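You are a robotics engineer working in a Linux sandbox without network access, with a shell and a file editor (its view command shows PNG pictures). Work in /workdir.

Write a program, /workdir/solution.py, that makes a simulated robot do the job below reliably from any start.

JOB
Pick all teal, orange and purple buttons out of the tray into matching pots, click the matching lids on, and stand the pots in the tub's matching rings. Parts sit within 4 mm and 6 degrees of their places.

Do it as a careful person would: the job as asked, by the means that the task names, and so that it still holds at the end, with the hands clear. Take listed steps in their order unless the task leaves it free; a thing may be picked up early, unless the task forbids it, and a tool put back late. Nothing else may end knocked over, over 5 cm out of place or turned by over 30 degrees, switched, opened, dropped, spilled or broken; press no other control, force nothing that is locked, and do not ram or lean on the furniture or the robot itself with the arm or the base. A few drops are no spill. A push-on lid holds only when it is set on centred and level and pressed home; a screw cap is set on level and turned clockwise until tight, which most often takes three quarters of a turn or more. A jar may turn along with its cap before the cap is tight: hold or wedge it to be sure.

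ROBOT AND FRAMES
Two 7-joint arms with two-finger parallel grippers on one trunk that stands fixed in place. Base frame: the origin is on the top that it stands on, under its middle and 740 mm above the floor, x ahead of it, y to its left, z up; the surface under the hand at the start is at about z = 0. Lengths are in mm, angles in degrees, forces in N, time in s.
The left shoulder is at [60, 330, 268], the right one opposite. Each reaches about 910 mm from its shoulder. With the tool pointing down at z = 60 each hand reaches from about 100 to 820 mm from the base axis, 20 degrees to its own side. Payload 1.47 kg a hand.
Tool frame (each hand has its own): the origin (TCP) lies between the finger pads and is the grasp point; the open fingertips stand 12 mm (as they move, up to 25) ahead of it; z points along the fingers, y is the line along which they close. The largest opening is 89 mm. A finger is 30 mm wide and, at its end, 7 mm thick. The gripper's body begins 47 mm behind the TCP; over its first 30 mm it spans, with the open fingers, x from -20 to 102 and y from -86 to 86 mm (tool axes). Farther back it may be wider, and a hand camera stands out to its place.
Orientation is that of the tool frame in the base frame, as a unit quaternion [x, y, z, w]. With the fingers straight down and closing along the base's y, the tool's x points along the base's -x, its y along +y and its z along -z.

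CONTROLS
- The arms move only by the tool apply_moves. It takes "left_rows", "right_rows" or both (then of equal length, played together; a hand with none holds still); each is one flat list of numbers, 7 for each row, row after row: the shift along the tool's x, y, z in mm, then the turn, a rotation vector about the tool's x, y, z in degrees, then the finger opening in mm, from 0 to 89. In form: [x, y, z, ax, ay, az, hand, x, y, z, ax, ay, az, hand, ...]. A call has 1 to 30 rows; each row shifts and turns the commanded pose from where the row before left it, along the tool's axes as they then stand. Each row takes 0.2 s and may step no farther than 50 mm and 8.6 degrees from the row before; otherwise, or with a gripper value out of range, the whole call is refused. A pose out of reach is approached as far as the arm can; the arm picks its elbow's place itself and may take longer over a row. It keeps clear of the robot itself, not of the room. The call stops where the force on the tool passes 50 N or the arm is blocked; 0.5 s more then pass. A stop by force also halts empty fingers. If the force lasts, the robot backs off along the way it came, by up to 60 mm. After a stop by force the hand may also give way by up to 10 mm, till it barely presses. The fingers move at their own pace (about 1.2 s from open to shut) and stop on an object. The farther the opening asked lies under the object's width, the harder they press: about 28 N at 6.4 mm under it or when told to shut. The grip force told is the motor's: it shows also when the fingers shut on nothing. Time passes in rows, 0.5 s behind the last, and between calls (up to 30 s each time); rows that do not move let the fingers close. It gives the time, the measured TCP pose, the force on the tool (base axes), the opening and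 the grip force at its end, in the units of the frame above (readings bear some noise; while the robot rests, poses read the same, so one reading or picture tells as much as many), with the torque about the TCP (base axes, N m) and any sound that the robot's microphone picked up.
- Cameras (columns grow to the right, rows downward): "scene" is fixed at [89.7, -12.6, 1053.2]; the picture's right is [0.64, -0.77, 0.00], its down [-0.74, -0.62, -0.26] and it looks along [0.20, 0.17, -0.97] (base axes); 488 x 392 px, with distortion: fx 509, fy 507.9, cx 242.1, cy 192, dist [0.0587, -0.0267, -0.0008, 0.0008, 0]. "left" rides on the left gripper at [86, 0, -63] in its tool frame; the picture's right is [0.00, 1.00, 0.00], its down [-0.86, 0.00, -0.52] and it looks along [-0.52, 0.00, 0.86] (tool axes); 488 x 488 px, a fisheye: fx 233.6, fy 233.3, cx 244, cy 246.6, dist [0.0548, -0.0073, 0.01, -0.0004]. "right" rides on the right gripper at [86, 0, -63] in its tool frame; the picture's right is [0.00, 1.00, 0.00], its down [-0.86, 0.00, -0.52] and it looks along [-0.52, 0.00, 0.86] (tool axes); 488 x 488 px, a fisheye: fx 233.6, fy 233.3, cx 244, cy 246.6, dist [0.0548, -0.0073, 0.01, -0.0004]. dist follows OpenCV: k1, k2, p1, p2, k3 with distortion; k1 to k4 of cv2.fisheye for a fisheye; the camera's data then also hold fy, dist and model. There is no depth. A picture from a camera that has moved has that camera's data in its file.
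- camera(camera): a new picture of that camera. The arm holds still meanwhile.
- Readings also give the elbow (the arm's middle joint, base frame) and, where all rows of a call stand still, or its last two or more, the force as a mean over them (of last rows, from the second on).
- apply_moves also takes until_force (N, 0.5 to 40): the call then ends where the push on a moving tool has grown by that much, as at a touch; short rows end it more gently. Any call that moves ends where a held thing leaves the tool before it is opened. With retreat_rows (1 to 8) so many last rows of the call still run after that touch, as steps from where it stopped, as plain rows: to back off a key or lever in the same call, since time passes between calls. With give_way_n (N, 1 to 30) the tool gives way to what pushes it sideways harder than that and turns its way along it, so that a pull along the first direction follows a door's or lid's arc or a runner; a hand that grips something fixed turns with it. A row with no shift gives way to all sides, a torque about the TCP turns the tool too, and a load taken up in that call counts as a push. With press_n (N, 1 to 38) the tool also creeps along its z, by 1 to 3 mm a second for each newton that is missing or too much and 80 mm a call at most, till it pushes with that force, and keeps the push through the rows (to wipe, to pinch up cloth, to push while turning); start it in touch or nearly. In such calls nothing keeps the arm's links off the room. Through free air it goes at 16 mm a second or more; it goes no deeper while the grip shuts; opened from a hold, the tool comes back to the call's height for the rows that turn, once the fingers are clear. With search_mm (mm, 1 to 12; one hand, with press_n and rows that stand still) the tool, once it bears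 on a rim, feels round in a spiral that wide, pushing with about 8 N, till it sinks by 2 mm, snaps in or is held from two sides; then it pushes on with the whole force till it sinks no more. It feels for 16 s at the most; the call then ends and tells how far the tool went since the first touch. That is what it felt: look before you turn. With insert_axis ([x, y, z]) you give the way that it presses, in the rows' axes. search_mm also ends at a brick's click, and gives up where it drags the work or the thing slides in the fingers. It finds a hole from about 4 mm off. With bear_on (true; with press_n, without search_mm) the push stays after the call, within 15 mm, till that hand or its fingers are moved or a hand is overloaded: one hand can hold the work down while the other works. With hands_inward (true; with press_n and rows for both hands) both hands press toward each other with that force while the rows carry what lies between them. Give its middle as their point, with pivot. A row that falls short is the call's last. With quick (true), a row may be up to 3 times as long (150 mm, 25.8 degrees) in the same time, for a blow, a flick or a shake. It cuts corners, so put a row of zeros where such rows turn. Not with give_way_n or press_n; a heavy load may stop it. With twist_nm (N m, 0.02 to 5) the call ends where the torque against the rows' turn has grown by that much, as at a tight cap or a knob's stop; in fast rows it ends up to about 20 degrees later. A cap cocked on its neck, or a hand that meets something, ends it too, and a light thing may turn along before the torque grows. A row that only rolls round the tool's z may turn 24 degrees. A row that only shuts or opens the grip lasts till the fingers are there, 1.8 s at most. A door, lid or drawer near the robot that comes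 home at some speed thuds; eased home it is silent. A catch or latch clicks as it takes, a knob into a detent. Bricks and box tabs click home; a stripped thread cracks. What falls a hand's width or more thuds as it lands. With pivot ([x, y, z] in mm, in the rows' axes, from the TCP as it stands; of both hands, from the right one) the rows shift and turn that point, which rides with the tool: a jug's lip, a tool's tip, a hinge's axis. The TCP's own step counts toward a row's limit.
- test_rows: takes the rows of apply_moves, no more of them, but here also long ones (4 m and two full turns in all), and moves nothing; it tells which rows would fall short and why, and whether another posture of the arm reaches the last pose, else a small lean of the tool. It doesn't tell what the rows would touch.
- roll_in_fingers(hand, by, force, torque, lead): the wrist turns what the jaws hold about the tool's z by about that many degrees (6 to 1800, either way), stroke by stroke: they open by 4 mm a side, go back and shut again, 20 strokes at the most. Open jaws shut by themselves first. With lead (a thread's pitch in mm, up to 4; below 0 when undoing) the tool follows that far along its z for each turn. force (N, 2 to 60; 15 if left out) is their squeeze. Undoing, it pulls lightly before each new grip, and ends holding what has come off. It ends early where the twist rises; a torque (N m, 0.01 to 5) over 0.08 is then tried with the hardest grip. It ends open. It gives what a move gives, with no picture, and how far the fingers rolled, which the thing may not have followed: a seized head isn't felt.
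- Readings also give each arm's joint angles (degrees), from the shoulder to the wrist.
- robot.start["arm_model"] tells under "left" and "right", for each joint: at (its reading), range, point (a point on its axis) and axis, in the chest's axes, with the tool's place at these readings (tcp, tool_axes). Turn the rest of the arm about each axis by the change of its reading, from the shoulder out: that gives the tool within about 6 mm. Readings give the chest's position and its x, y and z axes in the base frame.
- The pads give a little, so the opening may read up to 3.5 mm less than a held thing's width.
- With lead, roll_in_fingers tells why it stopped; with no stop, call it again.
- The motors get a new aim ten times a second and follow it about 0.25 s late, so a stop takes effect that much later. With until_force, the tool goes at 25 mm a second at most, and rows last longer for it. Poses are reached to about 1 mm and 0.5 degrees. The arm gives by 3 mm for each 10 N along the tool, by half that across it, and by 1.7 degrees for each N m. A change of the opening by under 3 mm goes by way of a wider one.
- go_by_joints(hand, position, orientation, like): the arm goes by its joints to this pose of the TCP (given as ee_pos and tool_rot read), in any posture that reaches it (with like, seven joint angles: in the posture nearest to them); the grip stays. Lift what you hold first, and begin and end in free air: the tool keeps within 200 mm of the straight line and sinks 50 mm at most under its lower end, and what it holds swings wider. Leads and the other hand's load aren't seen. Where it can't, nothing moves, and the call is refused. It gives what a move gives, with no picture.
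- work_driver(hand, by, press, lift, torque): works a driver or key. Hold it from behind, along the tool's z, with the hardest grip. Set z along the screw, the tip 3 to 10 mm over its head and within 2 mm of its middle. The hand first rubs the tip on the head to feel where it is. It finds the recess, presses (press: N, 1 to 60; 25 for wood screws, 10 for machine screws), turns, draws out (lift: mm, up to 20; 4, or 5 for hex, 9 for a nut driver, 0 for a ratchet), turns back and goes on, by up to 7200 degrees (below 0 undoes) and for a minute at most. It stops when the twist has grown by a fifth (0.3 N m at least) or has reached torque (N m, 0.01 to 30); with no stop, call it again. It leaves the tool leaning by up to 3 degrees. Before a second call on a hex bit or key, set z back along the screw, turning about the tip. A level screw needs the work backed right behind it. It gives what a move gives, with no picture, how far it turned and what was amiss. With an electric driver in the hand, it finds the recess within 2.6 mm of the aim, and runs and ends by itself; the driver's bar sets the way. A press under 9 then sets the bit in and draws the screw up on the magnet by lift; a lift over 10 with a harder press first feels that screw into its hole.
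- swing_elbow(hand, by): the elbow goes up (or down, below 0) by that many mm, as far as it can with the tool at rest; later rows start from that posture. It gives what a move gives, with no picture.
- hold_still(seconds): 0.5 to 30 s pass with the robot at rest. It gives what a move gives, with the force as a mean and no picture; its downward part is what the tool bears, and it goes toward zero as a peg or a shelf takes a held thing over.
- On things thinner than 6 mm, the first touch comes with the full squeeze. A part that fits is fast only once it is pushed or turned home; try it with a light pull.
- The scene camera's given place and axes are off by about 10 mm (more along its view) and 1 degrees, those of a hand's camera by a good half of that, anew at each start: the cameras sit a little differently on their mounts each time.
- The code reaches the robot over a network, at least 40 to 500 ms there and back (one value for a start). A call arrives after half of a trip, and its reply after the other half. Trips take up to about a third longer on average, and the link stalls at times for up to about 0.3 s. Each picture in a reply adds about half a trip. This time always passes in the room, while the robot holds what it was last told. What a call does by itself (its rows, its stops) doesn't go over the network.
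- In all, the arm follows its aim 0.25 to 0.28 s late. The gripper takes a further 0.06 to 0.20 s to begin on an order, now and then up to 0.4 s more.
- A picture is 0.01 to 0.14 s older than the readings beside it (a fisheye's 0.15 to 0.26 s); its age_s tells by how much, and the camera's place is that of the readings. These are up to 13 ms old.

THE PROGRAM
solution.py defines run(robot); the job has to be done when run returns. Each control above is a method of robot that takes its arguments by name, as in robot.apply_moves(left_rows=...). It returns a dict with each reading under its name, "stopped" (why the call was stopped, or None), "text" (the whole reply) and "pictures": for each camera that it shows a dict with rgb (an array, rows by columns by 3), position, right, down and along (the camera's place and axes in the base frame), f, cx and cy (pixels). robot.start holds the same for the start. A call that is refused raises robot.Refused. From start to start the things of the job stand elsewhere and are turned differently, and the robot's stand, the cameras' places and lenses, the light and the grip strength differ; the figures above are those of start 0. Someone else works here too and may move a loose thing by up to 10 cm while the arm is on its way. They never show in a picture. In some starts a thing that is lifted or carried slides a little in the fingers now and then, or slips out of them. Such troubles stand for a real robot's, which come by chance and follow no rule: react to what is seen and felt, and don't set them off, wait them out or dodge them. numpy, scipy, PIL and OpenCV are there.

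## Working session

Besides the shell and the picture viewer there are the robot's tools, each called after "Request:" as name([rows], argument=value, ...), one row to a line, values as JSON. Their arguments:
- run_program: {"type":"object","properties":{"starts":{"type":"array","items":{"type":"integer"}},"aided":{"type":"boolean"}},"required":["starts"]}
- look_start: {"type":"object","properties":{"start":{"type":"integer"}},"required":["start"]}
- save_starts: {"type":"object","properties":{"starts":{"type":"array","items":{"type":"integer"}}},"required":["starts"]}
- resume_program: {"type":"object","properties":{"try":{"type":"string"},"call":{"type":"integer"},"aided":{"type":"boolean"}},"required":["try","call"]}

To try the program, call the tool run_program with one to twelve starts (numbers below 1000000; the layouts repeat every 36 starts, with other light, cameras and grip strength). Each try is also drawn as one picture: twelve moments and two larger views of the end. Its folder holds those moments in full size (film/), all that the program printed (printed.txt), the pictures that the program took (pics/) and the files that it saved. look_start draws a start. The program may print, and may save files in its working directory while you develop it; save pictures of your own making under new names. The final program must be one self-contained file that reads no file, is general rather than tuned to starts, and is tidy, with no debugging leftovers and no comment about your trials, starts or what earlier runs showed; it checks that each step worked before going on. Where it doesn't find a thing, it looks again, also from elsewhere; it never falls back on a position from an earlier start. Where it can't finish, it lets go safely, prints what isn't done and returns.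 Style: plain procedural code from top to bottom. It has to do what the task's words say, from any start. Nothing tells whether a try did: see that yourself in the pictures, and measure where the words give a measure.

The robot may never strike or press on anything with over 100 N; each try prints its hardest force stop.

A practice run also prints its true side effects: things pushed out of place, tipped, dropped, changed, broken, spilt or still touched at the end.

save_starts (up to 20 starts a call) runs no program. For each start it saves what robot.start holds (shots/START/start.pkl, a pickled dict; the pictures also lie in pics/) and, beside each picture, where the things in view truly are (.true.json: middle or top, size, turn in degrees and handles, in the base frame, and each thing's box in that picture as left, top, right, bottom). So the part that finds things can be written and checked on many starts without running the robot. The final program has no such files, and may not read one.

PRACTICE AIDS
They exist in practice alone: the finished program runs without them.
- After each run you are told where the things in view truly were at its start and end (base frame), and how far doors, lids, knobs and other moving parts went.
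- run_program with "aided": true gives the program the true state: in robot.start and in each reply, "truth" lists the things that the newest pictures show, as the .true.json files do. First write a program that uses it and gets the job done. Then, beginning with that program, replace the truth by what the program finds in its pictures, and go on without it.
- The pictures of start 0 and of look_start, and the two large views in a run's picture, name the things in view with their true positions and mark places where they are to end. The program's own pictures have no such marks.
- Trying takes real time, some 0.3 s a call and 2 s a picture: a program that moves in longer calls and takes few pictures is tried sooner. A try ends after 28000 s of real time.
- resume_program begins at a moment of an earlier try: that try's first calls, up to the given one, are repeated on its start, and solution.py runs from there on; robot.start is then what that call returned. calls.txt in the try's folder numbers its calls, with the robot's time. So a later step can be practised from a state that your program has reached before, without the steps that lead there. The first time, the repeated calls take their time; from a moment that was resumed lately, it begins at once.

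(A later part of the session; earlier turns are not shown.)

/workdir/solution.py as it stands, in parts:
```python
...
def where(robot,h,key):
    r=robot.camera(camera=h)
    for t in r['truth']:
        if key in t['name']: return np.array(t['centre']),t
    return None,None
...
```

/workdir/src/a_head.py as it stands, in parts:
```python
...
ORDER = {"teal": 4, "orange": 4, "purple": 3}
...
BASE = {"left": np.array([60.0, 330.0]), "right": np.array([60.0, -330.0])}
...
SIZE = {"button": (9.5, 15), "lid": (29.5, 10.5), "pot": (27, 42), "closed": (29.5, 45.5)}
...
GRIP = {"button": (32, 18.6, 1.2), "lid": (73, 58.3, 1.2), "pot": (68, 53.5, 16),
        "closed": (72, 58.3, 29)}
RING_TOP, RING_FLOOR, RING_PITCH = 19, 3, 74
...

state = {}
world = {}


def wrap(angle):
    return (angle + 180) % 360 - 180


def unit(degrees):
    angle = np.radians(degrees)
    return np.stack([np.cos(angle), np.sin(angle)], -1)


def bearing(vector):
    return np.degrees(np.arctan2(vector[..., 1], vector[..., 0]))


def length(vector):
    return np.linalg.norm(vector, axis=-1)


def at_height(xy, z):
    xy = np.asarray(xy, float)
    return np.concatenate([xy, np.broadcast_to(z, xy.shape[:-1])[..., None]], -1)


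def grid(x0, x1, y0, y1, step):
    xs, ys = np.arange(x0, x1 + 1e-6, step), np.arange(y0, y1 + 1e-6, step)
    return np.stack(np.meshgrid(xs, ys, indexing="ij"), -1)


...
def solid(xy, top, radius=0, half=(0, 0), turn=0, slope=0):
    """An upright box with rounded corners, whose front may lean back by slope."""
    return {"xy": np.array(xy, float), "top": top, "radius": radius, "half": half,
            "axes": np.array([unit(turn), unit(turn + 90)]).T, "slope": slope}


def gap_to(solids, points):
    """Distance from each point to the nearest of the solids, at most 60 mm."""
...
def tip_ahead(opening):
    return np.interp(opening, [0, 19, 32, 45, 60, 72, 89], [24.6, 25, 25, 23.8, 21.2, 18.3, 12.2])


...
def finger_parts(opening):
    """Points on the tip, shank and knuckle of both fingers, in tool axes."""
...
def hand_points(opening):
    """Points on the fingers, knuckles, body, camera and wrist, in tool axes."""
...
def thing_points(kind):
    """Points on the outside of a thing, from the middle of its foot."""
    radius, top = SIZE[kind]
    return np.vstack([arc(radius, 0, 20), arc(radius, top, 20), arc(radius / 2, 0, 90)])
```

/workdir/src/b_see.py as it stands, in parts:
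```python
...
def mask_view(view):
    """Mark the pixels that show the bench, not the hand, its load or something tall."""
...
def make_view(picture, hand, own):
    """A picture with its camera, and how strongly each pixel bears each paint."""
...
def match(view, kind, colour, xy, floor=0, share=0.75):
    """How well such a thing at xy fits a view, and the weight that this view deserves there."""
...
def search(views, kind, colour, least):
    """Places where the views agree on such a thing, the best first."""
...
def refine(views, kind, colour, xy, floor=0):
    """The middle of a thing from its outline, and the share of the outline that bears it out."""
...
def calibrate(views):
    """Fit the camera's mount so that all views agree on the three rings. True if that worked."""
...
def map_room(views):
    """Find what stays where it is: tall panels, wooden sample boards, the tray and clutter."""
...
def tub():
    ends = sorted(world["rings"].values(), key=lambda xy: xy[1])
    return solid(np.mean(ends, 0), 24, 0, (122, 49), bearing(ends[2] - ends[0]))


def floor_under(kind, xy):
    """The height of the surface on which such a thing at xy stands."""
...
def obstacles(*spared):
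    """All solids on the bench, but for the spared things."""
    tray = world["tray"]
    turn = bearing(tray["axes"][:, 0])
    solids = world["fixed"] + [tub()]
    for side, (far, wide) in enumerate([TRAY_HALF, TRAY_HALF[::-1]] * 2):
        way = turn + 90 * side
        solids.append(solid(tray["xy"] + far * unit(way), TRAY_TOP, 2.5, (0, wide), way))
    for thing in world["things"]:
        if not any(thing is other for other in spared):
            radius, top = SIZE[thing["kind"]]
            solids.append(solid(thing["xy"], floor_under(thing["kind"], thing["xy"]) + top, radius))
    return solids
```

```bash
cd /workdir && cat > src/c_move.py <<'E'
# ---------------------------------------------------------------- moving

def frame(pose):
    """The position and the tool axes of a pose, or of many."""
    pose = np.asarray(pose, float)
    way, lean = unit(pose[..., 3]), np.radians(pose[..., 4])
    x = at_height(way * np.cos(lean)[..., None], np.sin(lean))
    z = at_height(way * np.sin(lean)[..., None], -np.cos(lean))
    return pose[..., :3], np.stack([x, np.cross(z, x), z], -1)


def measured(hand="left"):
    return np.array(state[hand + "_ee_pos"]), Rotation.from_quat(state[hand + "_tool_rot"]).as_matrix()


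def current(hand="left"):
    position, axes = measured(hand)
    return np.r_[position, bearing(axes[:, 1]) + 90, np.degrees(np.arcsin(axes[2, 0]))]


def raised(pose, by):
    return pose + np.array([0, 0, by, 0, 0])


def twist(pose, hand="left"):
    """The heading as seen from the arm's base, which the last joint has to make."""
    return wrap(pose[..., 3] - bearing(pose[..., :2] - BASE[hand]))


def leg(start, goal, step, turn, hand="left"):
    """Poses on a straight line, at most a step and a turn apart, without the start."""
    share = np.linspace(0, 1, 401)
    poses = start + share[:, None] * (goal - start)
    poses[:, 3] = bearing(poses[:, :2] - BASE[hand])
    poses[:, 3] += twist(start, hand) + share * wrap_within(twist(start, hand), twist(goal, hand))
    change = np.diff(poses, axis=0)
    effort = np.cumsum(np.maximum(length(change[:, :3]) / step, length(wrap(change[:, 3:])) / turn))
    marks = np.linspace(0, effort[-1], max(1, int(np.ceil(effort[-1]))) + 1)[1:-1]
    return np.vstack([poses[np.searchsorted(effort, marks) + 1], goal])


def wrap_within(first, last):
    return wrap(last - first) if abs(wrap(last - first)) < 5 else last - first


def path(corners, step, turn, hand="left"):
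    """The poses from where the hand is through all corners, with a pause at each."""
    corners = [current(hand)] + list(corners)
    return np.vstack([np.vstack([leg(a, b, step, turn, hand), b]) for a, b in zip(corners, corners[1:])])


def rows_for(poses, hand="left"):
    rows, (position, axes) = [], measured(hand)
    for next_position, next_axes in zip(*frame(poses)):
        turn = Rotation.from_matrix(axes.T @ next_axes).as_rotvec(degrees=True)
        rows.append([*(next_position - position) @ axes, *turn, state["opening"] if hand == "left" else 89])
        position, axes = next_position, next_axes
    return np.array(rows)


def play(robot, rows, hand="left", **options):
    """Play rows. True if they all ran; a lost load or an unlooked-for stop is trouble."""
    for first in range(0, len(rows), 30):
        flat = np.ravel(rows[first:first + 30]).astype(float).tolist()
        state.update(robot.apply_moves(**{hand + "_rows": flat}, **options))
        state["heard"] += "".join(line for line in state["text"].splitlines() if "heard" in line)
        trace(hand, len(flat) // 7, options)  #D
        if world["held"] and not gripping():
            raise Trouble("the load slipped from the fingers")
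        if state["stopped"]:
            if not options:
                raise Trouble("the arm was stopped: " + state["stopped"])
            return False
    return True


def follow(robot, corners, hand="left", step=44, **options):
    return play(robot, rows_for(path(corners, step, 7.3, hand), hand), hand, **options)


def stay(robot, count=1, **options):
    return play(robot, [[0, 0, 0, 0, 0, 0, state["opening"]]] * count, **options)


def set_fingers(robot, opening):
    state["opening"] = opening
    stay(robot)


def gripping():
    return state["left_gripper_width"] > state["opening"] + 4


def settle(robot, pose, **options):
    """Correct what is left of the way to a pose."""
    for _ in range(2):
        if length(current()[:3] - pose[:3]) < 0.9 or not follow(robot, [pose], step=3, **options):
            return


def touch_down(robot, pose, slow):
    """Go down to a pose, the last part slowly, ending at a touch. Gives the height left."""
    if follow(robot, [raised(pose, slow)], step=10, until_force=4):
        settle(robot, raised(pose, slow), until_force=4)
        follow(robot, [pose], step=2.5, until_force=3)
    return current()[2] - pose[2]


def rise(robot, height):
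    pose = current()
    if pose[2] < height:
        follow(robot, [raised(pose, height - pose[2])], step=25)


def straighten(robot, hand, pose):
    """Go by the joints to a pose in free air, with the elbow above the arm."""
    side = 1 if hand == "right" else -1
    position, axes = frame(pose)
    like = [side * bearing(pose[:2] - BASE[hand]), -20, 0, 125, 0, 75, -side * twist(pose, hand)]
    state.update(robot.go_by_joints(hand=hand, position=position.tolist(), like=list(map(float, like)),
                                    orientation=Rotation.from_matrix(axes).as_quat().tolist()))
    trace(hand, "joints", {})  #D


def unfold(robot):
    """Bring both arms into a known posture and park the right one high up."""
    for hand in BASE:
        pose = current(hand)
        way, reach = bearing(pose[:2] - BASE[hand]), length(pose[:2] - BASE[hand])
        reach = 440 if hand == "right" and way >= 0 else min(reach, 440)
        xy = BASE[hand] + reach * unit(way)
        follow(robot, [np.r_[xy, 340, pose[3:]]], hand)
        straighten(robot, hand, np.r_[xy, 340, way + 65, 0])
    straighten(robot, "right", np.r_[BASE["right"] + 430 * unit(-5), 400, -5, 0])
    follow(robot, [np.r_[BASE["right"] + 220 * unit(-5), 620, -5, 0]], "right")


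# ---------------------------------------------------------------- planning

def reach_margin(poses):
    """How far poses lie within what the left arm can do; negative outside."""
    position, axes = frame(poses)
    wrist, flange = position - 250 * axes[..., 2], position - 200 * axes[..., 2]
    return np.min([702 - length(wrist - at_height(BASE["left"], 268)),
                   length(flange[..., :2] - BASE["left"]) - 176,
                   length(flange[..., :2] - BASE["right"]) - 125,
                   151 - np.abs(twist(poses))], 0)


def room_at(poses, points, solids):
    """The least gap to the solids at each pose, for points in tool axes."""
    position, axes = frame(poses)
    points = position[:, None] + points @ axes.transpose(0, 2, 1)
    return np.where(points[..., 2].min(1) < -1, -1, gap_to(solids, points).min(1))


def hazards(goal):
    """Where a load must not fall: the tub, the boards and open pots other than the goal."""
    if not world["held"]:
        return []
    pots = [solid(pot["xy"], 99, 27) for pot in things("pot") if length(pot["xy"] - goal[:2]) > 25]
    return world["fixed"] + pots + [tub()]


def routes(goal):
    """Lists of corners on which hand and load get to the goal with room to spare, the best first."""
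    start, held = current(), world["held"]
    points = hand_points(max(state["opening"], state["left_gripper_width"]))
    points = np.vstack([points, held["points"]]) if held else points
    solids = obstacles(held["thing"]) if held else obstacles()
    ends, risky = np.array([start, goal]), hazards(goal)
    least_room = min(10, room_at(ends, points, solids).min() - 1)
    least_reach = min(0, reach_margin(ends).min() - 3)
    options = []
    for via in [None, *grid(200, 470, -240, 560, 54).reshape(-1, 2)]:
        stops = [start[:2], goal[:2]] if via is None else [start[:2], via, goal[:2]]
        cost = 0 if via is None else 30
        for a, b in zip(stops, stops[1:]):
            over = gap_to(risky, at_height(np.linspace(a, b, 40), -99))
            cost += length(b - a) * (1 + 6 * np.clip(1 - over / 35, 0, 1).mean())
        top = max(start[2], goal[2])
        for level in {0, top, top + 35, max(top, 240)}:
            options.append((cost + 8 * max(level - top, 0) + 20 * (level > 0), level, via))
    for _, level, via in sorted(options, key=lambda option: option[0])[:150]:
        corners = [np.r_[end[:2], max(end[2], level), end[3:]] for end in ends]
        if via is not None:
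            heading = bearing(via - BASE["left"]) + twist(ends).mean()
            corners.insert(1, np.r_[via, max(level, ends[:, 2].mean()), heading, ends[:, 4].mean()])
        corners = corners[int(level <= start[2]):] + [goal] * int(level > goal[2])
        poses = path(corners, 22, 12)
        if reach_margin(poses).min() >= least_reach and room_at(poses, points, solids).min() >= least_room:
            yield corners


def travel(robot, goal, further=()):
    """Go to the goal on a free route, if the poses beyond it are in reach too. True if it went."""
    for corners, _ in zip(routes(goal), range(2)):
        poses = path(corners + list(further), 70, 20)
        poses = poses[np.unique(np.linspace(0, len(poses) - 1, 30).round().astype(int))]
        verdict = robot.test_rows(left_rows=rows_for(poses).ravel().tolist())["text"]
        if "every row is in reach" in verdict:
            follow(robot, corners)
            return True
        log("refused", np.round(corners).tolist(), verdict[:260])  #D
    return False


def go_over(robot, poses, costs, opening, height, *spared):
    """Travel to that height over the best of the poses that has room, and give that pose."""
    margin = np.minimum(reach_margin(poses), reach_margin(raised(poses, height)))
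    poses, costs, margin = poses[margin > 0], costs[margin > 0], margin[margin > 0]
    room = room_at(poses, hand_points(opening), obstacles(*spared))
    costs = costs - 2 * np.minimum(room, 7) - 0.3 * np.minimum(room, 20) - 0.08 * np.minimum(margin, 45)
    costs += 0.01 * np.abs(twist(poses) - twist(current()))
    ranked = [i for i in np.argsort(costs) if room[i] > 0.8]
    for i in ranked[:3] + ranked[3::6][:8]:
        if travel(robot, raised(poses[i], height), [poses[i]]):
            log("over", poses[i].round(), "twist", twist(poses[i]).round(), "room", room[i].round(1), "margin", margin[i].round())  #D
            return poses[i]
    raise Trouble("there is no free way for the hand")


def grasps(thing):
    """Poses that grip a thing, and what speaks against each."""
    kind = thing["kind"]
    _, width, tips = GRIP[kind]
    floor = floor_under(kind, thing["xy"])
    if kind in ("button", "lid"):
        choices = [(0, shift) for shift in (0, -4, 4, -8, 8)]
        choices += [(lean, -np.clip(0.45 * lean, -9, 9)) for lean in (-35, -30, -20, -10, 10, 15, 20, 30, 40)]
    else:
        choices = [(0, 0), (0, -5), (0, 5), (-10, 0), (-20, 0), (-30, 0)]
    poses, costs = [], []
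    for lean, shift in choices:
        cos, sin = unit(lean)
        z = floor + tips + tip_ahead(width) * cos + 15 * abs(sin)
        ahead = (shift + (z - floor - tips - 5) * sin) / cos
        for heading in range(0, 360, 15):
            poses.append(np.r_[thing["xy"] - ahead * unit(heading), z, heading, lean])
            costs.append(0.25 * abs(lean) + 0.5 * abs(shift) + (2 if kind == "button" else 9) * (lean != 0))
    return np.array(poses), np.array(costs)


def placings(xy, floor, lean):
    """Poses that hold the load with its foot at that place."""
    held = world["held"]
    poses = np.array([[0, 0, 0, heading, lean] for heading in range(0, 360, 15)], float)
    middle = at_height(xy, floor + SIZE[held["thing"]["kind"]][1] / 2)
    poses[:, :3] = middle - frame(poses)[1] @ held["middle"]
    return poses, np.zeros(len(poses))


def free_spot(near, *spared):
    """The clear place on the bench nearest to a point, where the hand can work upright."""
    places = world["places"][world["plain"] > 36]
    reach = length(places - BASE["left"])
    places = places[(reach > 225) & (reach < 640) & (places[:, 0] > 90) & (places[:, 0] < 480)]
    tall = [s for s in world["fixed"] if s["top"] > 50]
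    gap = gap_to(obstacles(*spared) + [world["tray"]], at_height(places, -99))
    places = places[(gap > 45) & (gap_to(tall, at_height(places, 0)) > 59)]
    if not len(places):
        raise Trouble("there is no clear place on the bench")
    return places[length(places - near).argmin()]
E
cat > src/d_job.py <<'E'
# ---------------------------------------------------------------- looking

def things(kind, colour=None):
    return [t for t in world["things"] if t["kind"] == kind and colour in (None, t["colour"])]


def look(robot):
    """A view from the left hand, with its fingers masked."""
    position, axes = measured()
    reply = robot.camera(camera="left")
    remember_truth(reply)  #D
    fingers = [position + part @ axes.T for part in finger_parts(state["left_gripper_width"])]
    return make_view(reply["pictures"]["left"], "left", fingers)


def tour(robot, stations):
    views = []
    state["opening"] = 89
    for station in stations:
        if travel(robot, np.array(station, float)):
            views.append(look(robot))
    if len(views) < 2:
        raise Trouble("the camera cannot get over the bench")
    return views


def take_stock(views):
    """List the pots, lids and loose buttons that the views show."""
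    world["things"] = []

    def free(hits, kind, margin):
        solids = world["fixed"] + [solid(t["xy"], 99, SIZE[t["kind"]][0]) for t in world["things"]]
        solids += [tub()] * (kind == "pot")
        return [hit for hit in hits if gap_to(solids, at_height(hit[0], 1)) > margin]

    def add(kind, colour, xy, score):
        xy, _ = refine(views, kind, colour, xy, floor_under(kind, xy))
        world["things"].append({"kind": kind, "colour": colour, "xy": xy})
        log_thing(kind, colour, xy, score)  #D

    for colour in ORDER:
        hits = [(score + 0.1 * (kind == "closed") * (1 if colour in world["clicked"] else -1), kind, xy)
                for kind in ("lid", "closed") for xy, score in free(search(views, kind, colour, 0.6), kind, 10)]
        if hits:
            score, kind, xy = max(hits, key=lambda hit: hit[0])
            add(kind, colour, xy, score)
    for colour in ORDER:
        if not things("closed", colour):
            for xy, score in free(search(views, "pot", colour, 0.35), "pot", 18)[:1]:
                add("pot", colour, xy, score)
    for colour in (*ORDER, "pink", "black"):
        for xy, score in search(views, "button", colour, 0.72 if colour in ORDER else 0.55):
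            in_tray = gap_to([world["tray"]], at_height(xy, 1)) < 0
            if free([(xy, score)], "button", 4) and (colour in ORDER or in_tray):
                add("button", colour, xy, score)


def survey(robot):
    """Look over the whole bench and find everything anew."""
    shift = SHIFTS[world["surveys"] % len(SHIFTS)]
    world["surveys"] += 1
    log("SURVEY", world["surveys"])  #D
    views = tour(robot, [np.add(station, shift) for station in STATIONS])
    if not calibrate(views):
        raise Trouble("the tub's three rings are not to be seen")
    if "tray" not in world:
        map_room(views)
    take_stock(views)


def locate(view, kind, colour, xy, floor):
    """Where a close view shows a thing that is expected near xy."""
    near = xy + grid(-14, 14, -14, 14, 1).reshape(-1, 2)
    fit, weight = match(view, kind, colour, near, floor, 0.4)
    fit = fit * (weight > 0)
    best = near[fit > fit.max() - 0.03].mean(0)
    found, share = refine([view], kind, colour, best, floor)
    log_located(kind, colour, xy, best, found, fit.max(), share)  #D
    if fit.max() < 0.35 or share < 0.15 or length(found - xy) > 14:
        raise Trouble(f"the {colour} {kind} is not where it was")
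    return found


# ---------------------------------------------------------------- handling

def pick(robot, thing):
    """Grip a thing and lift it."""
    kind, colour = thing["kind"], thing["colour"]
    opening, width, _ = GRIP[kind]
    state["opening"] = opening
    log("PICK", colour, kind, thing["xy"].round())  #D
    for _ in range(3):
        pose = go_over(robot, *grasps(thing), opening, 70, thing)
        if abs(state["left_gripper_width"] - opening) > 2:
            set_fingers(robot, opening)
        floor = floor_under(kind, thing["xy"])
        shift = locate(look(robot), kind, colour, thing["xy"], floor) - thing["xy"]
        thing["xy"] = thing["xy"] + shift
        pose[:2] += shift
        if length(shift) < 4:
            break
    if touch_down(robot, pose, SIZE[kind][1] - GRIP[kind][2] + 5) > 3:
        raise Trouble(f"the fingers met something on their way to the {colour} {kind}")
    if not state["stopped"]:
        settle(robot, pose, until_force=4)
    set_fingers(robot, max(width - 15, 0))
    if not gripping() or state["left_gripper_width"] > width + 4:
        set_fingers(robot, opening)
        raise Trouble(f"the fingers missed the {colour} {kind}")
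    position, axes = measured()
    middle = (at_height(thing["xy"], floor + SIZE[kind][1] / 2) - position) @ axes * (1, 0, 1)
    points = (thing_points(kind) - (0, 0, SIZE[kind][1] / 2)) @ axes + middle
    world["held"] = {"thing": thing, "middle": middle, "points": points, "lean": pose[4]}
    rise(robot, position[2] + (58 if kind in ("button", "lid") else 38))


def let_go(robot):
    """Open the fingers, note where the load now stands, and rise clear of it."""
    held, world["held"] = world["held"], None
    position, axes = measured()
    held["thing"]["xy"] = (position + axes @ held["middle"])[:2]
    set_fingers(robot, GRIP[held["thing"]["kind"]][0] - 2)
    rise(robot, max(position[2] + 45, 100))


def set_down(robot, xy):
    """Stand the load on the bench."""
    held = world["held"]
    thing = held["thing"]
    log("SET DOWN", thing["kind"], xy.round())  #D
    poses, costs = placings(xy, floor_under(thing["kind"], xy) - 1, held["lean"])
    pose = go_over(robot, poses, costs, GRIP[thing["kind"]][0], 55, thing)
    if touch_down(robot, pose, 14) > 9:
        raise Trouble("something stands where the load was to be set down")
    let_go(robot)


def pick_upright(robot, thing, near):
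    """Pick a thing up with the fingers straight down, if need be by way of a better place."""
    pick(robot, thing)
    if world["held"]["lean"]:
        set_down(robot, free_spot(near, thing))
        pick(robot, thing)
    if world["held"]["lean"]:
        raise Trouble(f"the {thing['colour']} {thing['kind']} cannot be gripped upright")


def bring(robot, goal, offset, floor, height):
    """Carry the load to that height over a pot or ring, and give the pose that sets it in place."""
    thing = world["held"]["thing"]
    base = 0 if goal["kind"] == "ring" else floor_under("pot", goal["xy"])
    poses, costs = placings(goal["xy"] + offset, base + floor, 0)
    pose = go_over(robot, poses, costs, GRIP[thing["kind"]][0], height, thing, goal)
    view = look(robot)
    position, axes = measured()
    middle = position + axes @ world["held"]["middle"]
    if thing["kind"] != "button":
        kind = "lid" if thing["kind"] == "lid" else "pot"
        foot = middle[2] - SIZE[thing["kind"]][1] / 2
        slid = locate(view, kind, thing["colour"], middle[:2], foot) - middle[:2]
        slid = axes[:2, 0] * (slid @ axes[:2, 0])
        world["held"]["middle"] += at_height(slid, 0) @ axes
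        pose[:2] -= slid
    view["own"].append(position + world["held"]["points"] @ axes.T)
    mask_view(view)
    shift = locate(view, goal["kind"], goal["colour"], goal["xy"], base) - goal["xy"]
    goal["xy"] = goal["xy"] + shift
    pose[:2] += shift
    return pose


def recover(robot):
    """After trouble, put back what is still held and get the hand clear."""
    if world["held"] and gripping():
        thing = world["held"]["thing"]
        for attempt in range(3):
            try:
                rise(robot, 110)
                set_down(robot, free_spot(thing["xy"] + 90 * unit(120 * attempt)) if attempt else thing["xy"])
                return
            except Trouble as trouble:
                print("While setting down:", trouble)
            if not (world["held"] and gripping()):
                break
        else:
            pose = current()
            touch_down(robot, raised(pose, 20 - pose[2]), 10)
            let_go(robot)
    world["held"] = None
    rise(robot, 130)


# ---------------------------------------------------------------- the job

def one(kind, colour):
    found = things(kind, colour)
    if not found:
        raise Trouble(f"the {colour} {kind} is not to be seen")
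    return found[0]


def make_room(robot, pot):
    """Move a pot to a clear place if the hand cannot work upright over it."""
    poses, _ = grasps({"kind": "closed", "xy": pot["xy"]})
    poses = poses[(poses[:, 4] == 0) & (reach_margin(poses) > 22)]
    if not len(poses) or (room_at(poses, hand_points(76), obstacles(pot)) > 8).sum() < 3:
        place = free_spot(pot["xy"], pot)
        pick(robot, pot)
        set_down(robot, place)


def drop_in(robot, button):
    colour = button["colour"]
    pot = one("pot", colour)
    make_room(robot, pot)
    pick(robot, button)
    pose = bring(robot, pot, 10.5 * unit(45 + 90 * world["filled"][colour]), 45, 32)
    pose[2] = floor_under("pot", pot["xy"]) + 71
    if touch_down(robot, pose, 8) > 4:
        raise Trouble(f"something is in the way over the {colour} pot")
    let_go(robot)
    world["things"] = [t for t in world["things"] if t is not button]
    world["filled"][colour] += 1
    locate(look(robot), "pot", colour, pot["xy"], floor_under("pot", pot["xy"]))


def click_on(robot, colour):
    pot, lid = one("pot", colour), one("lid", colour)
    make_room(robot, pot)
    pick_upright(robot, lid, pot["xy"])
    pose = bring(robot, pot, 0, 35, 42)
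    state["heard"] = ""
    if touch_down(robot, pose, 14) > 14:
        raise Trouble(f"something is in the way over the {colour} pot")
    if "snap" not in state["heard"]:
        stay(robot, 5, press_n=16, search_mm=5)
    log("lid height", (current()[2] - pose[2]).round(1), state["heard"])  #D
    if "snap" not in state["heard"]:
        raise Trouble(f"the {colour} lid did not click on")
    stay(robot, 3, press_n=16)
    world["clicked"].add(colour)
    world["things"] = [t for t in world["things"] if t is not pot]
    lid["kind"] = "closed"
    let_go(robot)
    lid["xy"] = locate(look(robot), "closed", colour, lid["xy"], floor_under("closed", lid["xy"]))


def stand_in_ring(robot, colour):
    pot = one("closed", colour)
    ring = {"kind": "ring", "colour": colour, "xy": world["rings"][colour]}
    pick_upright(robot, pot, ring["xy"])
    pose = bring(robot, ring, 0, RING_FLOOR, 48)
    if touch_down(robot, raised(pose, -1), 24) > 9:
        stay(robot, 5, press_n=8, search_mm=5)
    log("ring height", (current()[2] - pose[2]).round(1))  #D
    if current()[2] - pose[2] > 9:
        raise Trouble(f"the {colour} pot did not go into its ring")
    let_go(robot)
    pot["xy"] = locate(look(robot), "closed", colour, ring["xy"], RING_FLOOR)


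def loose_buttons():
    return [t for t in things("button") if t["colour"] in ORDER]


def open_pots():
    return [colour for colour in ORDER if not things("closed", colour)]


def pots_outside():
    return [colour for colour, ring in world["rings"].items()
            if not any(length(pot["xy"] - ring) < 4 for pot in things("closed", colour))]


def work_through(robot, remaining, handle):
    """Handle what remains until nothing does, looking anew after each trouble."""
    troubles = 0
    while remaining():
        try:
            handle(robot, remaining()[troubles % len(remaining())])
        except Trouble as trouble:
            print("Looking again:", trouble)
            troubles += 1
            recover(robot)
            if troubles > 9:
                raise
            survey(robot)


def run(robot):
    state.update(robot.start, opening=89, heard="")
    world.update(mount={}, things=[], held=None, surveys=0, clicked=set(), filled=dict.fromkeys(ORDER, 0))
    world["fixed"] = [solid((0, 0), 1000, 52), solid((0, 0), 130, 66)]
    world["fixed"] += [solid(xy, top, radius) for xy in BASE.values() for top, radius in ((400, 50), (10, 64))]
    unfold(robot)
    survey(robot)
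    work_through(robot, loose_buttons, drop_in)
    survey(robot)
    work_through(robot, loose_buttons, drop_in)
    work_through(robot, open_pots, click_on)
    work_through(robot, pots_outside, stand_in_ring)
    rise(robot, 200)
    print("Done", world["filled"], state["time_s"])
E
cat > src/z_dev.py <<'E'
import sys, time as _time
_log = open("log.txt", "w", buffering=1)
_truth = {}
_print = print
def print(*a):
    _print(*a); _print("PRINT", *a, file=_log)
def log(*a):
    _print("%.0f" % state.get("time_s", 0), *a, file=_log)
def trace(hand, n, options):
    ex = [l for l in state["text"].split("\n") if not l.startswith(("left_", "right_", "chest", "time_s")) and "joints allow" not in l]
    log("   .", hand[0], n, options or "", current(hand).round(1).tolist(), "w", state[hand + "_gripper_width"], "Fz", state[hand + "_force"][2], [int(a) for a in state[hand + "_joint angles"]], state["stopped"] or "", ex or "")
_NAME = {"button": " coat button", "lid": " snap lid", "pot": " button pot", "closed": " snap lid"}
def remember_truth(reply):
    world["npic"] = world.get("npic", 0) + 1
    for name in {t["name"] for t in reply.get("truth", [])}:
        new = [t for t in reply["truth"] if t["name"] == name]
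        old = [t for t in _truth.get(name, []) if "coat" in name and all(length(np.subtract(t["centre"], u["centre"])) > 8 for u in new)]
        _truth[name] = new + old
def _true(kind, colour, xy):
    if kind == "ring":
        c = [dict(t, centre=np.array(t["centre"]) + at_height(74 * k * unit(t["yaw"]), 0)) for t in _truth.get("order tub", []) for k in (-1, 0, 1)]
    else:
        c = _truth.get(colour + _NAME[kind], [])
    return min(c, key=lambda t: length(np.array(t["centre"][:2]) - xy)) if c else None
def log_thing(kind, colour, xy, score):
    t = _true(kind, colour, xy)
    log("   thing", colour, kind, xy.round(), "%.2f" % score, "" if t is None else "err %s" % (xy - t["centre"][:2]).round(1))
def log_located(kind, colour, xy, best, found, fit, share):
    t = _true(kind, colour, found); R = measured()[1][:2, :2]
    s = "shift %s" % ((found - xy) @ R).round(1)
    if t is not None:
        c = np.array(t["centre"][:2]); s += " ERR prior %s best %s found %s z %s tilt %s" % (((xy - c) @ R).round(1), ((best - c) @ R).round(1), ((found - c) @ R).round(1), t["centre"][2], t["tilt"])
    log("  locate pic", world["npic"], colour, kind, "fit %.2f share %.2f" % (fit, share), s)
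E
cat > build.py <<'E'
import sys,re
final='final' in sys.argv
parts=[open(f'/workdir/src/{f}.py').read().rstrip('\n') for f in('a_head','b_see','c_move','d_job')]
s='\n\n\n'.join(parts)+'\n'
if final: s=''.join(l for l in s.splitlines(True) if not l.rstrip().endswith('#D'))
else:
    s+='\n\n'+open('/workdir/src/z_dev.py').read()
    for a in sys.argv[1:]: s+='\n\n'+open(a).read()
compile(s,'solution.py','exec'); open('/workdir/solution.py','w').write(s); print(len(s.splitlines()),'lines')
E
python3 - <<'E'
s=open('/workdir/src/a_head.py').read()
s=s.replace('''state = {}
world = {}
''','''# Poses from which the camera looks over the bench, and how they vary from round to round.
STATIONS = [(400, 620, 240, 90, 0), (400, 500, 240, 90, 0), (400, 360, 240, 90, 0),
            (400, 220, 240, 90, 0), (400, 80, 240, 90, 0), (400, -60, 240, 90, 0),
            (400, -180, 240, 70, -10), (410, -290, 220, 50, -20), (300, -260, 220, -70, 15),
            (230, -200, 240, -90, 0), (250, -80, 240, -90, 0), (250, 50, 240, -90, 0),
            (250, 190, 240, -90, 0), (280, 330, 240, -90, 0), (250, 470, 240, -90, 0)]
SHIFTS = [(0, 0, 0, 0, 0), (10, 45, -20, -10, 0), (-10, 20, -40, -20, 0)]

state = {}
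world = {}


class Trouble(Exception):
    """A step did not go as planned."""
''')
open('/workdir/src/a_head.py','w').write(s)
s=open('/workdir/src/b_see.py').read()
s=s.replace('''    tray = world["tray"]
    turn =''','''    if "tray" not in world:
        return world["fixed"]
    tray = world["tray"]
    turn =''')
open('/workdir/src/b_see.py','w').write(s)
E
python3 build.py && python3 - <<'E'
import os; os.chdir('/workdir/tmp')
exec(open('/workdir/solution.py').read())
for sh in SHIFTS:
    P=np.array(STATIONS,float)+sh; print(reach_margin(P).round(),twist(P).round())
print(len(hand_points(32)),len(hand_points(89)))
E
```

```text
1127 lines
[101.  88.  66.  43.  25.  12.  25. -10.  98.  89. 126. 117.  60.  44.
  25.] [  50.   63.   85.  108.  126.  139.  126.  111.   -2.  -18.  -25.  -34.
  -54.  -90. -126.]
[115. 103.  83.  60.  41.  26.  38.  10. 136. 121. 112. 101.  45.  40.
   8.] [  36.   48.   68.   91.  110.  125.  113.   98.  -15.  -30.  -39.  -50.
  -75. -111. -143.]
[124. 111.  90.  66.  46.  33.  45.  -8. 126.  94. 106.  96.  40.  35.
  -1.] [  27.   40.   61.   85.  105.  118.  106.   90.  -22.  -37.  -45.  -55.
  -76. -115. -152.]
324 340
```

```bash
cd /workdir && sed -i 's/(410, -290, 220, 50, -20)/(400, -275, 215, 45, -20)/; s/(10, 45, -20, -10, 0), (-10, 20, -40, -20, 0)/(10, 45, -20, -6, 0), (-10, 20, -40, 4, 0)/' src/a_head.py && python3 build.py
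```

```text
1127 lines
```

Request:
run_program(starts=[0], aided=true)

```text
start 0: the program ran to its end; ended at 648 s after 451 calls; force stops 0; side effects: none; picture: runs/016_start0/film.png
truly, at the start (base frame, mm): order tub middle [453.0, 138.0, 12.0], turned -94.0 degrees; teal button pot middle [362.0, 322.0, 21.0], turned 1.0 degrees; teal coat button middle [527.0, 433.0, 7.0], turned 89.0 degrees; teal coat button middle [284.0, -91.0, 7.0], turned 112.0 degrees; teal coat button middle [182.0, 132.0, 7.0], turned -171.0 degrees; teal coat button middle [121.0, 108.0, 7.0], turned 119.0 degrees; orange button pot middle [461.0, 324.0, 21.0], turned -89.0 degrees; orange coat button middle [287.0, 213.0, 11.0], turned 65.0 degrees; orange coat button middle [292.0, 277.0, 7.0], turned 124.0 degrees; orange coat button middle [353.0, 263.0, 7.0], turned -101.0 degrees; orange coat button middle [131.0, 48.0, 7.0], turned -24.0 degrees; purple button pot middle [245.0, 345.0, 21.0], turned -68.0 degrees; purple coat button middle [150.0, 176.0, 7.0], turned 168.0 degrees; purple coat button middle [175.0, 272.0, 7.0], turned -152.0 degrees; purple coat button middle [161.0, -53.0, 7.0], turned 8.0 degrees; teal snap lid middle [405.0, -165.0, 5.0], turned 141.0 degrees
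truly, at the end (base frame, mm): order tub middle [453.0, 138.0, 12.0], turned -94.0 degrees; teal button pot middle [457.0, 212.0, 24.0], turned -14.0 degrees; orange button pot middle [454.0, 138.0, 24.0], turned -119.0 degrees; purple button pot middle [448.0, 64.0, 24.0], turned -83.0 degrees; teal snap lid middle [457.0, 212.0, 43.0], turned -175.0 degrees; orange snap lid middle [454.0, 138.0, 43.0], turned -155.0 degrees; purple snap lid middle [448.0, 64.0, 43.0], turned -80.0 degrees; leaflet middle [629.0, 120.0, 133.0], turned -90.0 degrees; black coat button middle [332.0, 164.0, 11.0], turned 90.0 degrees; pink coat button middle [289.0, 75.0, 11.0], turned 90.0 degrees; black coat button middle [288.0, 119.0, 11.0], turned 90.0 degrees; picking tray middle [290.0, 120.0, 8.0], turned -90.0 degrees; pink coat button middle [248.0, 207.0, 11.0], turned 90.0 degrees; small orange button middle [373.0, 416.0, 14.0], turned 90.0 degrees; large orange button middle [317.0, 416.0, 14.0], turned 90.0 degrees; small teal button middle [261.0, 416.0, 14.0], turned 90.0 degrees
Done {'teal': 4, 'orange': 4, 'purple': 3} 647.9
```

```bash
cd /workdir && grep -v '   \. ' runs/016_start0/log.txt | cut -c1-190 | awk '/thing/ && n++>24 {next} {print}' | head -150
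```

```text
12 SURVEY 1
49 calibrate left [-2.3 -2.1  5.4 -0.3 -0.4 -0.2] misfit 0.13 22
49 panel 1219 turn 0 slope 0.58 foot 527 -106 354
49 panel 27 turn 0 slope 0.54 foot 474 527 646
49 board [345. 445.] [100. 208.] 90
49 tray [289.  120.5] (np.float32(0.08806778), np.float64(0.0))
49    thing teal lid [ 405. -164.] 1.00 err [-0.4  0.6]
49    thing orange lid [358. -63.] 1.00 
49    thing purple lid [465. -43.] 1.00 
49    thing teal pot [362. 323.] 0.84 err [-0.   0.7]
49    thing orange pot [461. 325.] 0.98 err [-0.5  0.6]
49    thing purple pot [244. 345.] 0.99 err [-0.5 -0.1]
49    thing teal button [284. -91.] 1.00 err [-0.   0.1]
49    thing teal button [527. 435.] 1.00 err [0.2 1.6]
49    thing teal button [120. 108.] 0.99 err [-1.2  0.3]
49    thing teal button [182. 132.] 0.98 err [0.5 0.5]
49    thing orange button [130.  48.] 1.00 err [-1.   0.4]
49    thing orange button [291. 277.] 1.00 err [-0.9  0.4]
49    thing orange button [287. 213.] 0.99 err [0.2 0.1]
49    thing orange button [353. 263.] 0.84 err [-0.3 -0.1]
49    thing purple button [160. -52.] 1.00 err [-1.   0.6]
49    thing purple button [174. 273.] 1.00 err [-0.9  1.2]
49    thing purple button [148. 177.] 0.99 err [-1.7  0.6]
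49    thing pink button [289.  76.] 1.00 
49    thing pink button [248. 207.] 1.00 
49    thing black button [288. 119.] 0.98 
49    thing black button [332. 165.] 0.98 
49 PICK teal button [284. -91.]
75 over [284. -91.  26. 195.   0.] twist -103.0 room 32.7 margin 48.0
75   locate pic 16 teal button fit 1.00 share 0.50 shift [-2.1  0.6] ERR prior [-0.   0.1] best [-1.2  0.8] found [-2.1  0.7] z 7.0 tilt 0
89 over [369. 330.  71. 255.   0.] twist -105.0 room 33.6 margin 46.0
89   locate pic 17 teal pot fit 0.91 share 0.99 shift [ 0.3 -0.1] ERR prior [-0.6  0.2] best [-0.6  0.2] found [-0.3  0.1] z 21.0 tilt 0
98   locate pic 18 teal pot fit 0.78 share 0.97 shift [-0.5 -0.1] ERR prior [-0.3  0.1] best [-0.5 -0.4] found [-0.8  0. ] z 21.0 tilt 0
98 PICK teal button [527. 435.]
103 over [527. 435.  26. 345.   0.] twist -28.0 room 22.1 margin 123.0
103   locate pic 19 teal button fit 1.00 share 0.50 shift [0.4 2.2] ERR prior [-0.3 -1.6] best [-1.8  0.4] found [0.2 0.5] z 7.0 tilt 0
115 over [354. 330.  71. 330.   0.] twist -30.0 room 31.3 margin 118.0
115   locate pic 20 teal pot fit 0.87 share 0.99 shift [-0.2 -0.2] ERR prior [-0.2 -0.3] best [-0.2 -0.3] found [-0.4 -0.5] z 21.0 tilt 0
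124   locate pic 21 teal pot fit 0.79 share 0.97 shift [0.  0.2] ERR prior [-0.4 -0.5] best [-0.4 -0.5] found [-0.3 -0.2] z 21.0 tilt 0
124 PICK teal button [120. 108.]
128 over [120. 108.  26. 270.   0.] twist -15.0 room 22.2 margin 54.0
128   locate pic 22 teal button fit 0.98 share 0.50 shift [ 1.3 -0.7] ERR prior [-0.3  1.2] best [-1.3 -0.3] found [1.  0.5] z 7.0 tilt 0
145 over [355. 315.  72. 345.   0.] twist -12.0 room 31.7 margin 119.0
145   locate pic 23 teal pot fit 0.88 share 1.00 shift [0.1 0.2] ERR prior [-0.2 -0.5] best [-0.2 -0.5] found [-0.1 -0.4] z 21.0 tilt 0
153   locate pic 24 teal pot fit 0.85 share 0.99 shift [-0.   0.1] ERR prior [-0.1 -0.4] best [-0.1 -0.4] found [-0.1 -0.2] z 21.0 tilt 0
153 PICK teal button [182. 132.]
156 over [182. 132.  26.   0.   0.] twist 58.0 room 10.0 margin 56.0
156   locate pic 25 teal button fit 1.00 share 0.53 shift [-2.7 -0. ] ERR prior [ 0.5 -0.5] best [-1.  -0.3] found [-2.3 -0.5] z 7.0 tilt 0
172 over [369. 314.  72.  60.   0.] twist 63.0 room 32.4 margin 88.0
172   locate pic 26 teal pot fit 0.98 share 1.00 shift [0.1 0.4] ERR prior [ 0.3 -0.2] best [ 0.3 -0.2] found [0.4 0.2] z 21.0 tilt 0
180   locate pic 27 teal pot fit 0.91 share 0.99 shift [ 0.3 -0.1] ERR prior [0.4 0.2] best [0.4 0.2] found [0.7 0. ] z 21.0 tilt 0
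180 PICK orange button [130.  48.]
183 over [130.  48.  26.   0.   0.] twist 76.0 room 25.4 margin 75.0
183   locate pic 28 orange button fit 1.00 share 0.71 shift [0.7 0.5] ERR prior [-1.  -0.4] best [-1.4  0.3] found [-0.3  0.2] z 7.0 tilt 0
198 over [468. 333.  71.  75.   0.] twist 75.0 room 39.8 margin 76.0
198   locate pic 29 orange pot fit 1.00 share 1.00 shift [-0.9  1. ] ERR prior [ 0.5 -0.6] best [-0.5  0.3] found [-0.4  0.4] z 21.0 tilt 0
208   locate pic 30 orange pot fit 1.00 share 1.00 shift [0.8 0.1] ERR prior [-0.4  0.4] best [0.2 0.7] found [0.4 0.5] z 21.0 tilt 0
208 PICK orange button [291. 277.]
210 over [291. 277.  26.  90.   0.] twist 103.0 room 11.2 margin 48.0
210   locate pic 31 orange button fit 1.00 share 0.85 shift [-0.6  0.4] ERR prior [ 0.4 -0.9] best [-0.4 -0.7] found [-0.2 -0.5] z 7.0 tilt 0
225 over [454. 332.  70. 105.   0.] twist 105.0 room 34.6 margin 46.0
225   locate pic 32 orange pot fit 1.00 share 1.00 shift [1.  0.4] ERR prior [-0.6  0.1] best [0.3 0.6] found [0.4 0.6] z 21.0 tilt 0
234   locate pic 33 orange pot fit 1.00 share 1.00 shift [-0.4  0.1] ERR prior [ 0.7 -0.4] best [ 0.3 -0.2] found [ 0.3 -0.3] z 21.0 tilt 0
234 PICK orange button [287. 213.]
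237 over [287. 213.  30.  90.   0.] twist 117.0 room 6.2 margin 34.0
237   locate pic 34 orange button fit 1.00 share 0.71 shift [-1.  -0.5] ERR prior [0.1 0.2] best [-0.6 -0. ] found [-0.9 -0.2] z 11.0 tilt 0
251 over [454. 317.  73. 105.   0.] twist 107.0 room 32.7 margin 44.0
251   locate pic 35 orange pot fit 1.00 share 1.00 shift [-0.5 -0.2] ERR prior [ 0.7 -0.4] best [ 0.2 -0.5] found [ 0.2 -0.6] z 21.0 tilt 0
260   locate pic 36 orange pot fit 0.99 share 1.00 shift [0.1 0.2] ERR prior [ 0.2 -0.6] best [ 0.2 -0.6] found [ 0.3 -0.4] z 21.0 tilt 0
260 PICK orange button [353. 263.]
262 over [353. 271.  26.  90.   0.] twist 101.0 room 7.0 margin 50.0
262   locate pic 37 orange button fit 1.00 share 1.00 shift [-0.5  0.1] ERR prior [-0.1 -0.3] best [-0.9 -0.2] found [-0.6 -0.1] z 7.0 tilt 0
274 over [467. 324.  70. 105.   0.] twist 106.0 room 41.4 margin 45.0
274   locate pic 38 orange pot fit 1.00 share 1.00 shift [-0.   0.2] ERR prior [ 0.2 -0.6] best [ 0.1 -0.1] found [ 0.1 -0.4] z 21.0 tilt 0
283   locate pic 39 orange pot fit 1.00 share 1.00 shift [-0.1  0.2] ERR prior [ 0.1 -0.4] best [ 0.1 -0.4] found [ 0.1 -0.2] z 21.0 tilt 0
283 PICK purple pot [244. 345.]
283 refused [[244.0, 345.0, 108.0, 105.0, 0.0]] left hand would fall short: row 6 (row 6: the arm would meet the robot's body; short by 15.0 mm and 0.0 degrees; another posture of the arm re
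283 refused [[244.0, 345.0, 117.0, 105.0, 0.0], [244.0, 345.0, 108.0, 105.0, 0.0]] left hand would fall short: row 8 (row 8: the arm would meet the robot's body; short by 11.0 mm and 0.0 deg
283 refused [[244.0, 345.0, 108.0, 90.0, 0.0]] left hand would fall short: row 6 (row 6: the arm would meet the robot's body; short by 15.0 mm and 0.0 degrees; another posture of the arm rea
283 refused [[244.0, 345.0, 117.0, 90.0, 0.0], [244.0, 345.0, 108.0, 90.0, 0.0]] left hand would fall short: row 8 (row 8: the arm would meet the robot's body; short by 11.0 mm and 0.0 degre
283 refused [[244.0, 345.0, 108.0, 75.0, 0.0]] left hand would fall short: row 6 (row 6: the arm would meet the robot's body; short by 12.0 mm and 0.0 degrees; another posture of the arm rea
283 refused [[244.0, 345.0, 117.0, 75.0, 0.0], [244.0, 345.0, 108.0, 75.0, 0.0]] left hand would fall short: row 8 (row 8: the arm would meet the robot's body; short by 11.0 mm and 0.0 degre
283 refused [[244.0, 345.0, 108.0, 60.0, 0.0]] left hand would fall short: row 6 (row 6: the arm would meet the robot's body; short by 12.0 mm and 0.0 degrees; another posture of the arm rea
283 refused [[244.0, 345.0, 117.0, 60.0, 0.0], [244.0, 345.0, 108.0, 60.0, 0.0]] left hand would fall short: row 8 (row 8: the arm would meet the robot's body; short by 11.0 mm and 0.0 degre
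293 over [244. 345.  38. 240.   0.] twist -125.0 room 25.3 margin 9.0
293   locate pic 40 purple pot fit 0.97 share 1.00 shift [-0.4  0.3] ERR prior [0.4 0.4] best [-0.1  0.6] found [-0.1  0.7] z 21.0 tilt 0
306 SET DOWN pot [196. 512.]
310 over [196. 512.  37. 315.   0.] twist -98.0 room 29.3 margin 51.0
319 PICK purple button [160. -52.]
324 over [160. -52.  26. 210.   0.] twist -75.0 room 28.9 margin 76.0
324   locate pic 41 purple button fit 1.00 share 0.53 shift [-3.6 -0.2] ERR prior [0.6 1. ] best [-2.3  0.5] found [-3.1  0.8] z 7.0 tilt 0
342 over [204. 519.  71. 345.   0.] twist -68.0 room 25.0 margin 62.0
342   locate pic 42 purple pot fit 0.99 share 1.00 shift [0.  0.3] ERR prior [-0.6 -0.9] best [-0.5 -0.4] found [-0.6 -0.5] z 21.0 tilt 0
350   locate pic 43 purple pot fit 0.97 share 1.00 shift [0.3 0.1] ERR prior [-0.6 -0.5] best [-0.6 -0.5] found [-0.3 -0.4] z 21.0 tilt 0
350 PICK purple button [174. 273.]
354 over [173. 273.  30. 345. -20.] twist 12.0 room 18.9 margin 18.0
354   locate pic 44 purple button fit 1.00 share 0.68 shift [-0.   0.8] ERR prior [-1.1 -0.9] best [-1.1 -0.7] found [-1.1 -0.2] z 7.0 tilt 0
369 over [187. 511.  73.  75.   0.] twist 20.0 room 31.2 margin 45.0
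369   locate pic 45 purple pot fit 1.00 share 1.00 shift [0.2 0.8] ERR prior [ 0.5 -0.6] best [0.8 0.4] found [0.8 0.2] z 21.0 tilt 0
378   locate pic 46 purple pot fit 1.00 share 1.00 shift [ 0.1 -0.3] ERR prior [-0.2  0.4] best [-0.3 -0. ] found [-0.1  0.1] z 21.0 tilt 0
378 PICK purple button [148. 177.]
383 over [148. 177.  26. 315.   0.] twist 15.0 room 27.2 margin 1.0
383   locate pic 47 purple button fit 1.00 share 0.56 shift [ 1.1 -0.4] ERR prior [-1.6  0.8] best [-1.7  0.1] found [-0.5  0.4] z 7.0 tilt 0
401 over [190. 504.  71.  75.   0.] twist 22.0 room 26.7 margin 42.0
401   locate pic 48 purple pot fit 1.00 share 1.00 shift [-0.1 -0.2] ERR prior [-0.2  0.4] best [-0.2  0.4] found [-0.3  0.3] z 21.0 tilt 0
409   locate pic 49 purple pot fit 0.97 share 1.00 shift [0.2 0.2] ERR prior [-0.3  0.3] best [-0.3  0.3] found [-0.1  0.5] z 21.0 tilt 0
409 SURVEY 2
426 refused [[410.0, -230.0, 195.0, 39.0, -20.0]] left hand would fall short: row 1, 2, 3 (row 1: joint 1 at its end (1 is at the shoulder); short by 32.0 mm and 9.0 degrees; another posture
426 refused [[410.0, -230.0, 220.0, 39.0, -20.0], [410.0, -230.0, 195.0, 39.0, -20.0]] left hand would fall short: row 1, 2, 3, 4, 5 (row 1: joint 1 at its end (1 is at the shoulder); short 
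426 refused [[310.0, -215.0, 200.0, -76.0, 15.0]] left hand would fall short: row 1, 2, 3, 4, 5, 6, 7, 8, 9 (row 1: joint 1 at its end (1 is at the shoulder); short by 8.0 mm and 6.0 degrees
426 refused [[310.0, -215.0, 220.0, -76.0, 15.0], [310.0, -215.0, 200.0, -76.0, 15.0]] left hand would fall short: row 1, 2, 3, 4, 5, 6, 7, 8, 9, 10, 11 (row 1: joint 1 at its end (1 is at t
426 refused [[240.0, -155.0, 220.0, -96.0, 0.0]] left hand would fall short: row 2, 3, 4, 5, 6, 7, 8, 9, 10 (row 2: joint 1 at its end (1 is at the shoulder); short by 13.0 mm and 11.0 degre
426 refused [[240.0, -155.0, 220.0, -96.0, 0.0]] left hand would fall short: row 2, 3, 4, 5, 6, 7, 8, 9, 10 (row 2: joint 1 at its end (1 is at the shoulder); short by 13.0 mm and 11.0 degre
443 calibrate left [-1.7 -2.6  5.4 -0.4 -0.5 -0.2] misfit 0.13 19
443    thing teal lid [ 405. -165.] 1.00 err [0.  0.2]
443    thing orange lid [358. -63.] 1.00 
443    thing purple lid [465. -43.] 1.00 
443    thing teal pot [362. 323.] 0.93 err [-0.1  0.6]
443 PICK teal lid [ 405. -165.]
453 over [ 405. -165.   23.  210.    0.] twist -95.0 room 33.2 margin 56.0
453   locate pic 62 teal lid fit 1.00 share 1.00 shift [0.6 0.6] ERR prior [-0.1  0.1] best [1.8 0.6] found [0.4 0.8] z 5.0 tilt 0
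471 over [362. 323.  58. 270.   0.] twist -89.0 room 22.5 margin 62.0
471   locate pic 63 teal lid fit 0.99 share 0.53 shift [-0.3  1. ] ERR prior [-0.5  0.3] best [ 3.1 -2.9] found [-0.8  1.3] z 82.0 tilt 0
471   locate pic 63 teal pot fit 0.96 share 1.00 shift [0.3 0.4] ERR prior [-0.6  0.1] best [-0.6  0.1] found [-0.2  0.4] z 21.0 tilt 0
478 lid height 0.1 snapheard: snap
482   locate pic 64 teal closed fit 0.97 share 0.97 shift [0.3 0.8] ERR prior [-0.4  0.3] best [1.2 2.1] found [-0.2  1.1] z 40.0 tilt 0
482 PICK orange lid [358. -63.]
486 over [358. -63.  23. 240.   0.] twist -67.0 room 20.1 margin 84.0
486   locate pic 65 orange lid fit 1.00 share 0.99 shift [-0.2  0.2]
502 over [461. 324.  58. 315.   0.] twist -44.0 room 21.4 margin 107.0
502   locate pic 66 orange lid fit 0.75 share 0.38 shift [2.6 3.8]
502   locate pic 66 orange pot fit 1.00 share 1.00 shift [0.8 0.5] ERR prior [-1.1  0.5] best [-0.   0.8] found [-0.3  1. ] z 21.0 tilt 0
522 lid height 0.9 snapheard: snap
527   locate pic 67 orange closed fit 1.00 share 1.00 shift [-1.6 -0.1]
527 PICK purple lid [465. -43.]
530 over [465. -43.  23. 270.   0.] twist -47.0 room 15.9 margin 104.0
530   locate pic 68 purple lid fit 0.94 share 0.97 shift [-0.   0.5]
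548 over [197. 512.  58.   0.   0.] twist -53.0 room 26.9 margin 51.0
548   locate pic 69 purple lid fit 1.00 share 0.59 shift [1.7 0.6]
548   locate pic 69 purple pot fit 0.99 share 1.00 shift [0.2 0.1] ERR prior [0.2 0.4] best [0.2 0.4] found [0.4 0.6] z 21.0 tilt 0
556 lid height 0.2 snapheard: snap
561   locate pic 70 purple closed fit 1.00 share 1.00 shift [0.3 0.5]
561 PICK teal closed [364. 321.]
564 over [364. 321.  50. 315.   0.] twist -43.0 room 26.6 margin 108.0
564   locate pic 71 teal closed fit 0.99 share 1.00 shift [ 0.7 -0.6] ERR prior [-0.9  0.6] best [0.6 0.8] found [-0.2  0.1] z 40.0 tilt 0
579 over [458. 212.  53. 300.   0.] twist -44.0 room 11.2 margin 107.0
579   locate pic 72 teal pot fit 0.50 share 0.50 shift [-0.3  0.6] ERR prior [0.1 0.4] best [-0.3  1.7] found [-0.2  1. ] z 74.0 tilt 0
579   locate pic 72 teal ring fit 1.00 share 0.42 shift [0.5 0.7] ERR prior [-0.2 -0. ] best [0.6 0.3] found [0.3 0.6] z 12.0 tilt 0
586 ring height 0.1
589   locate pic 73 teal closed fit 0.91 share 0.67 shift [-0.1  1.5] ERR prior [ 0.7 -1.7] best [ 2.7 -1.2] found [ 0.6 -0.2] z 43.0 tilt 0
```

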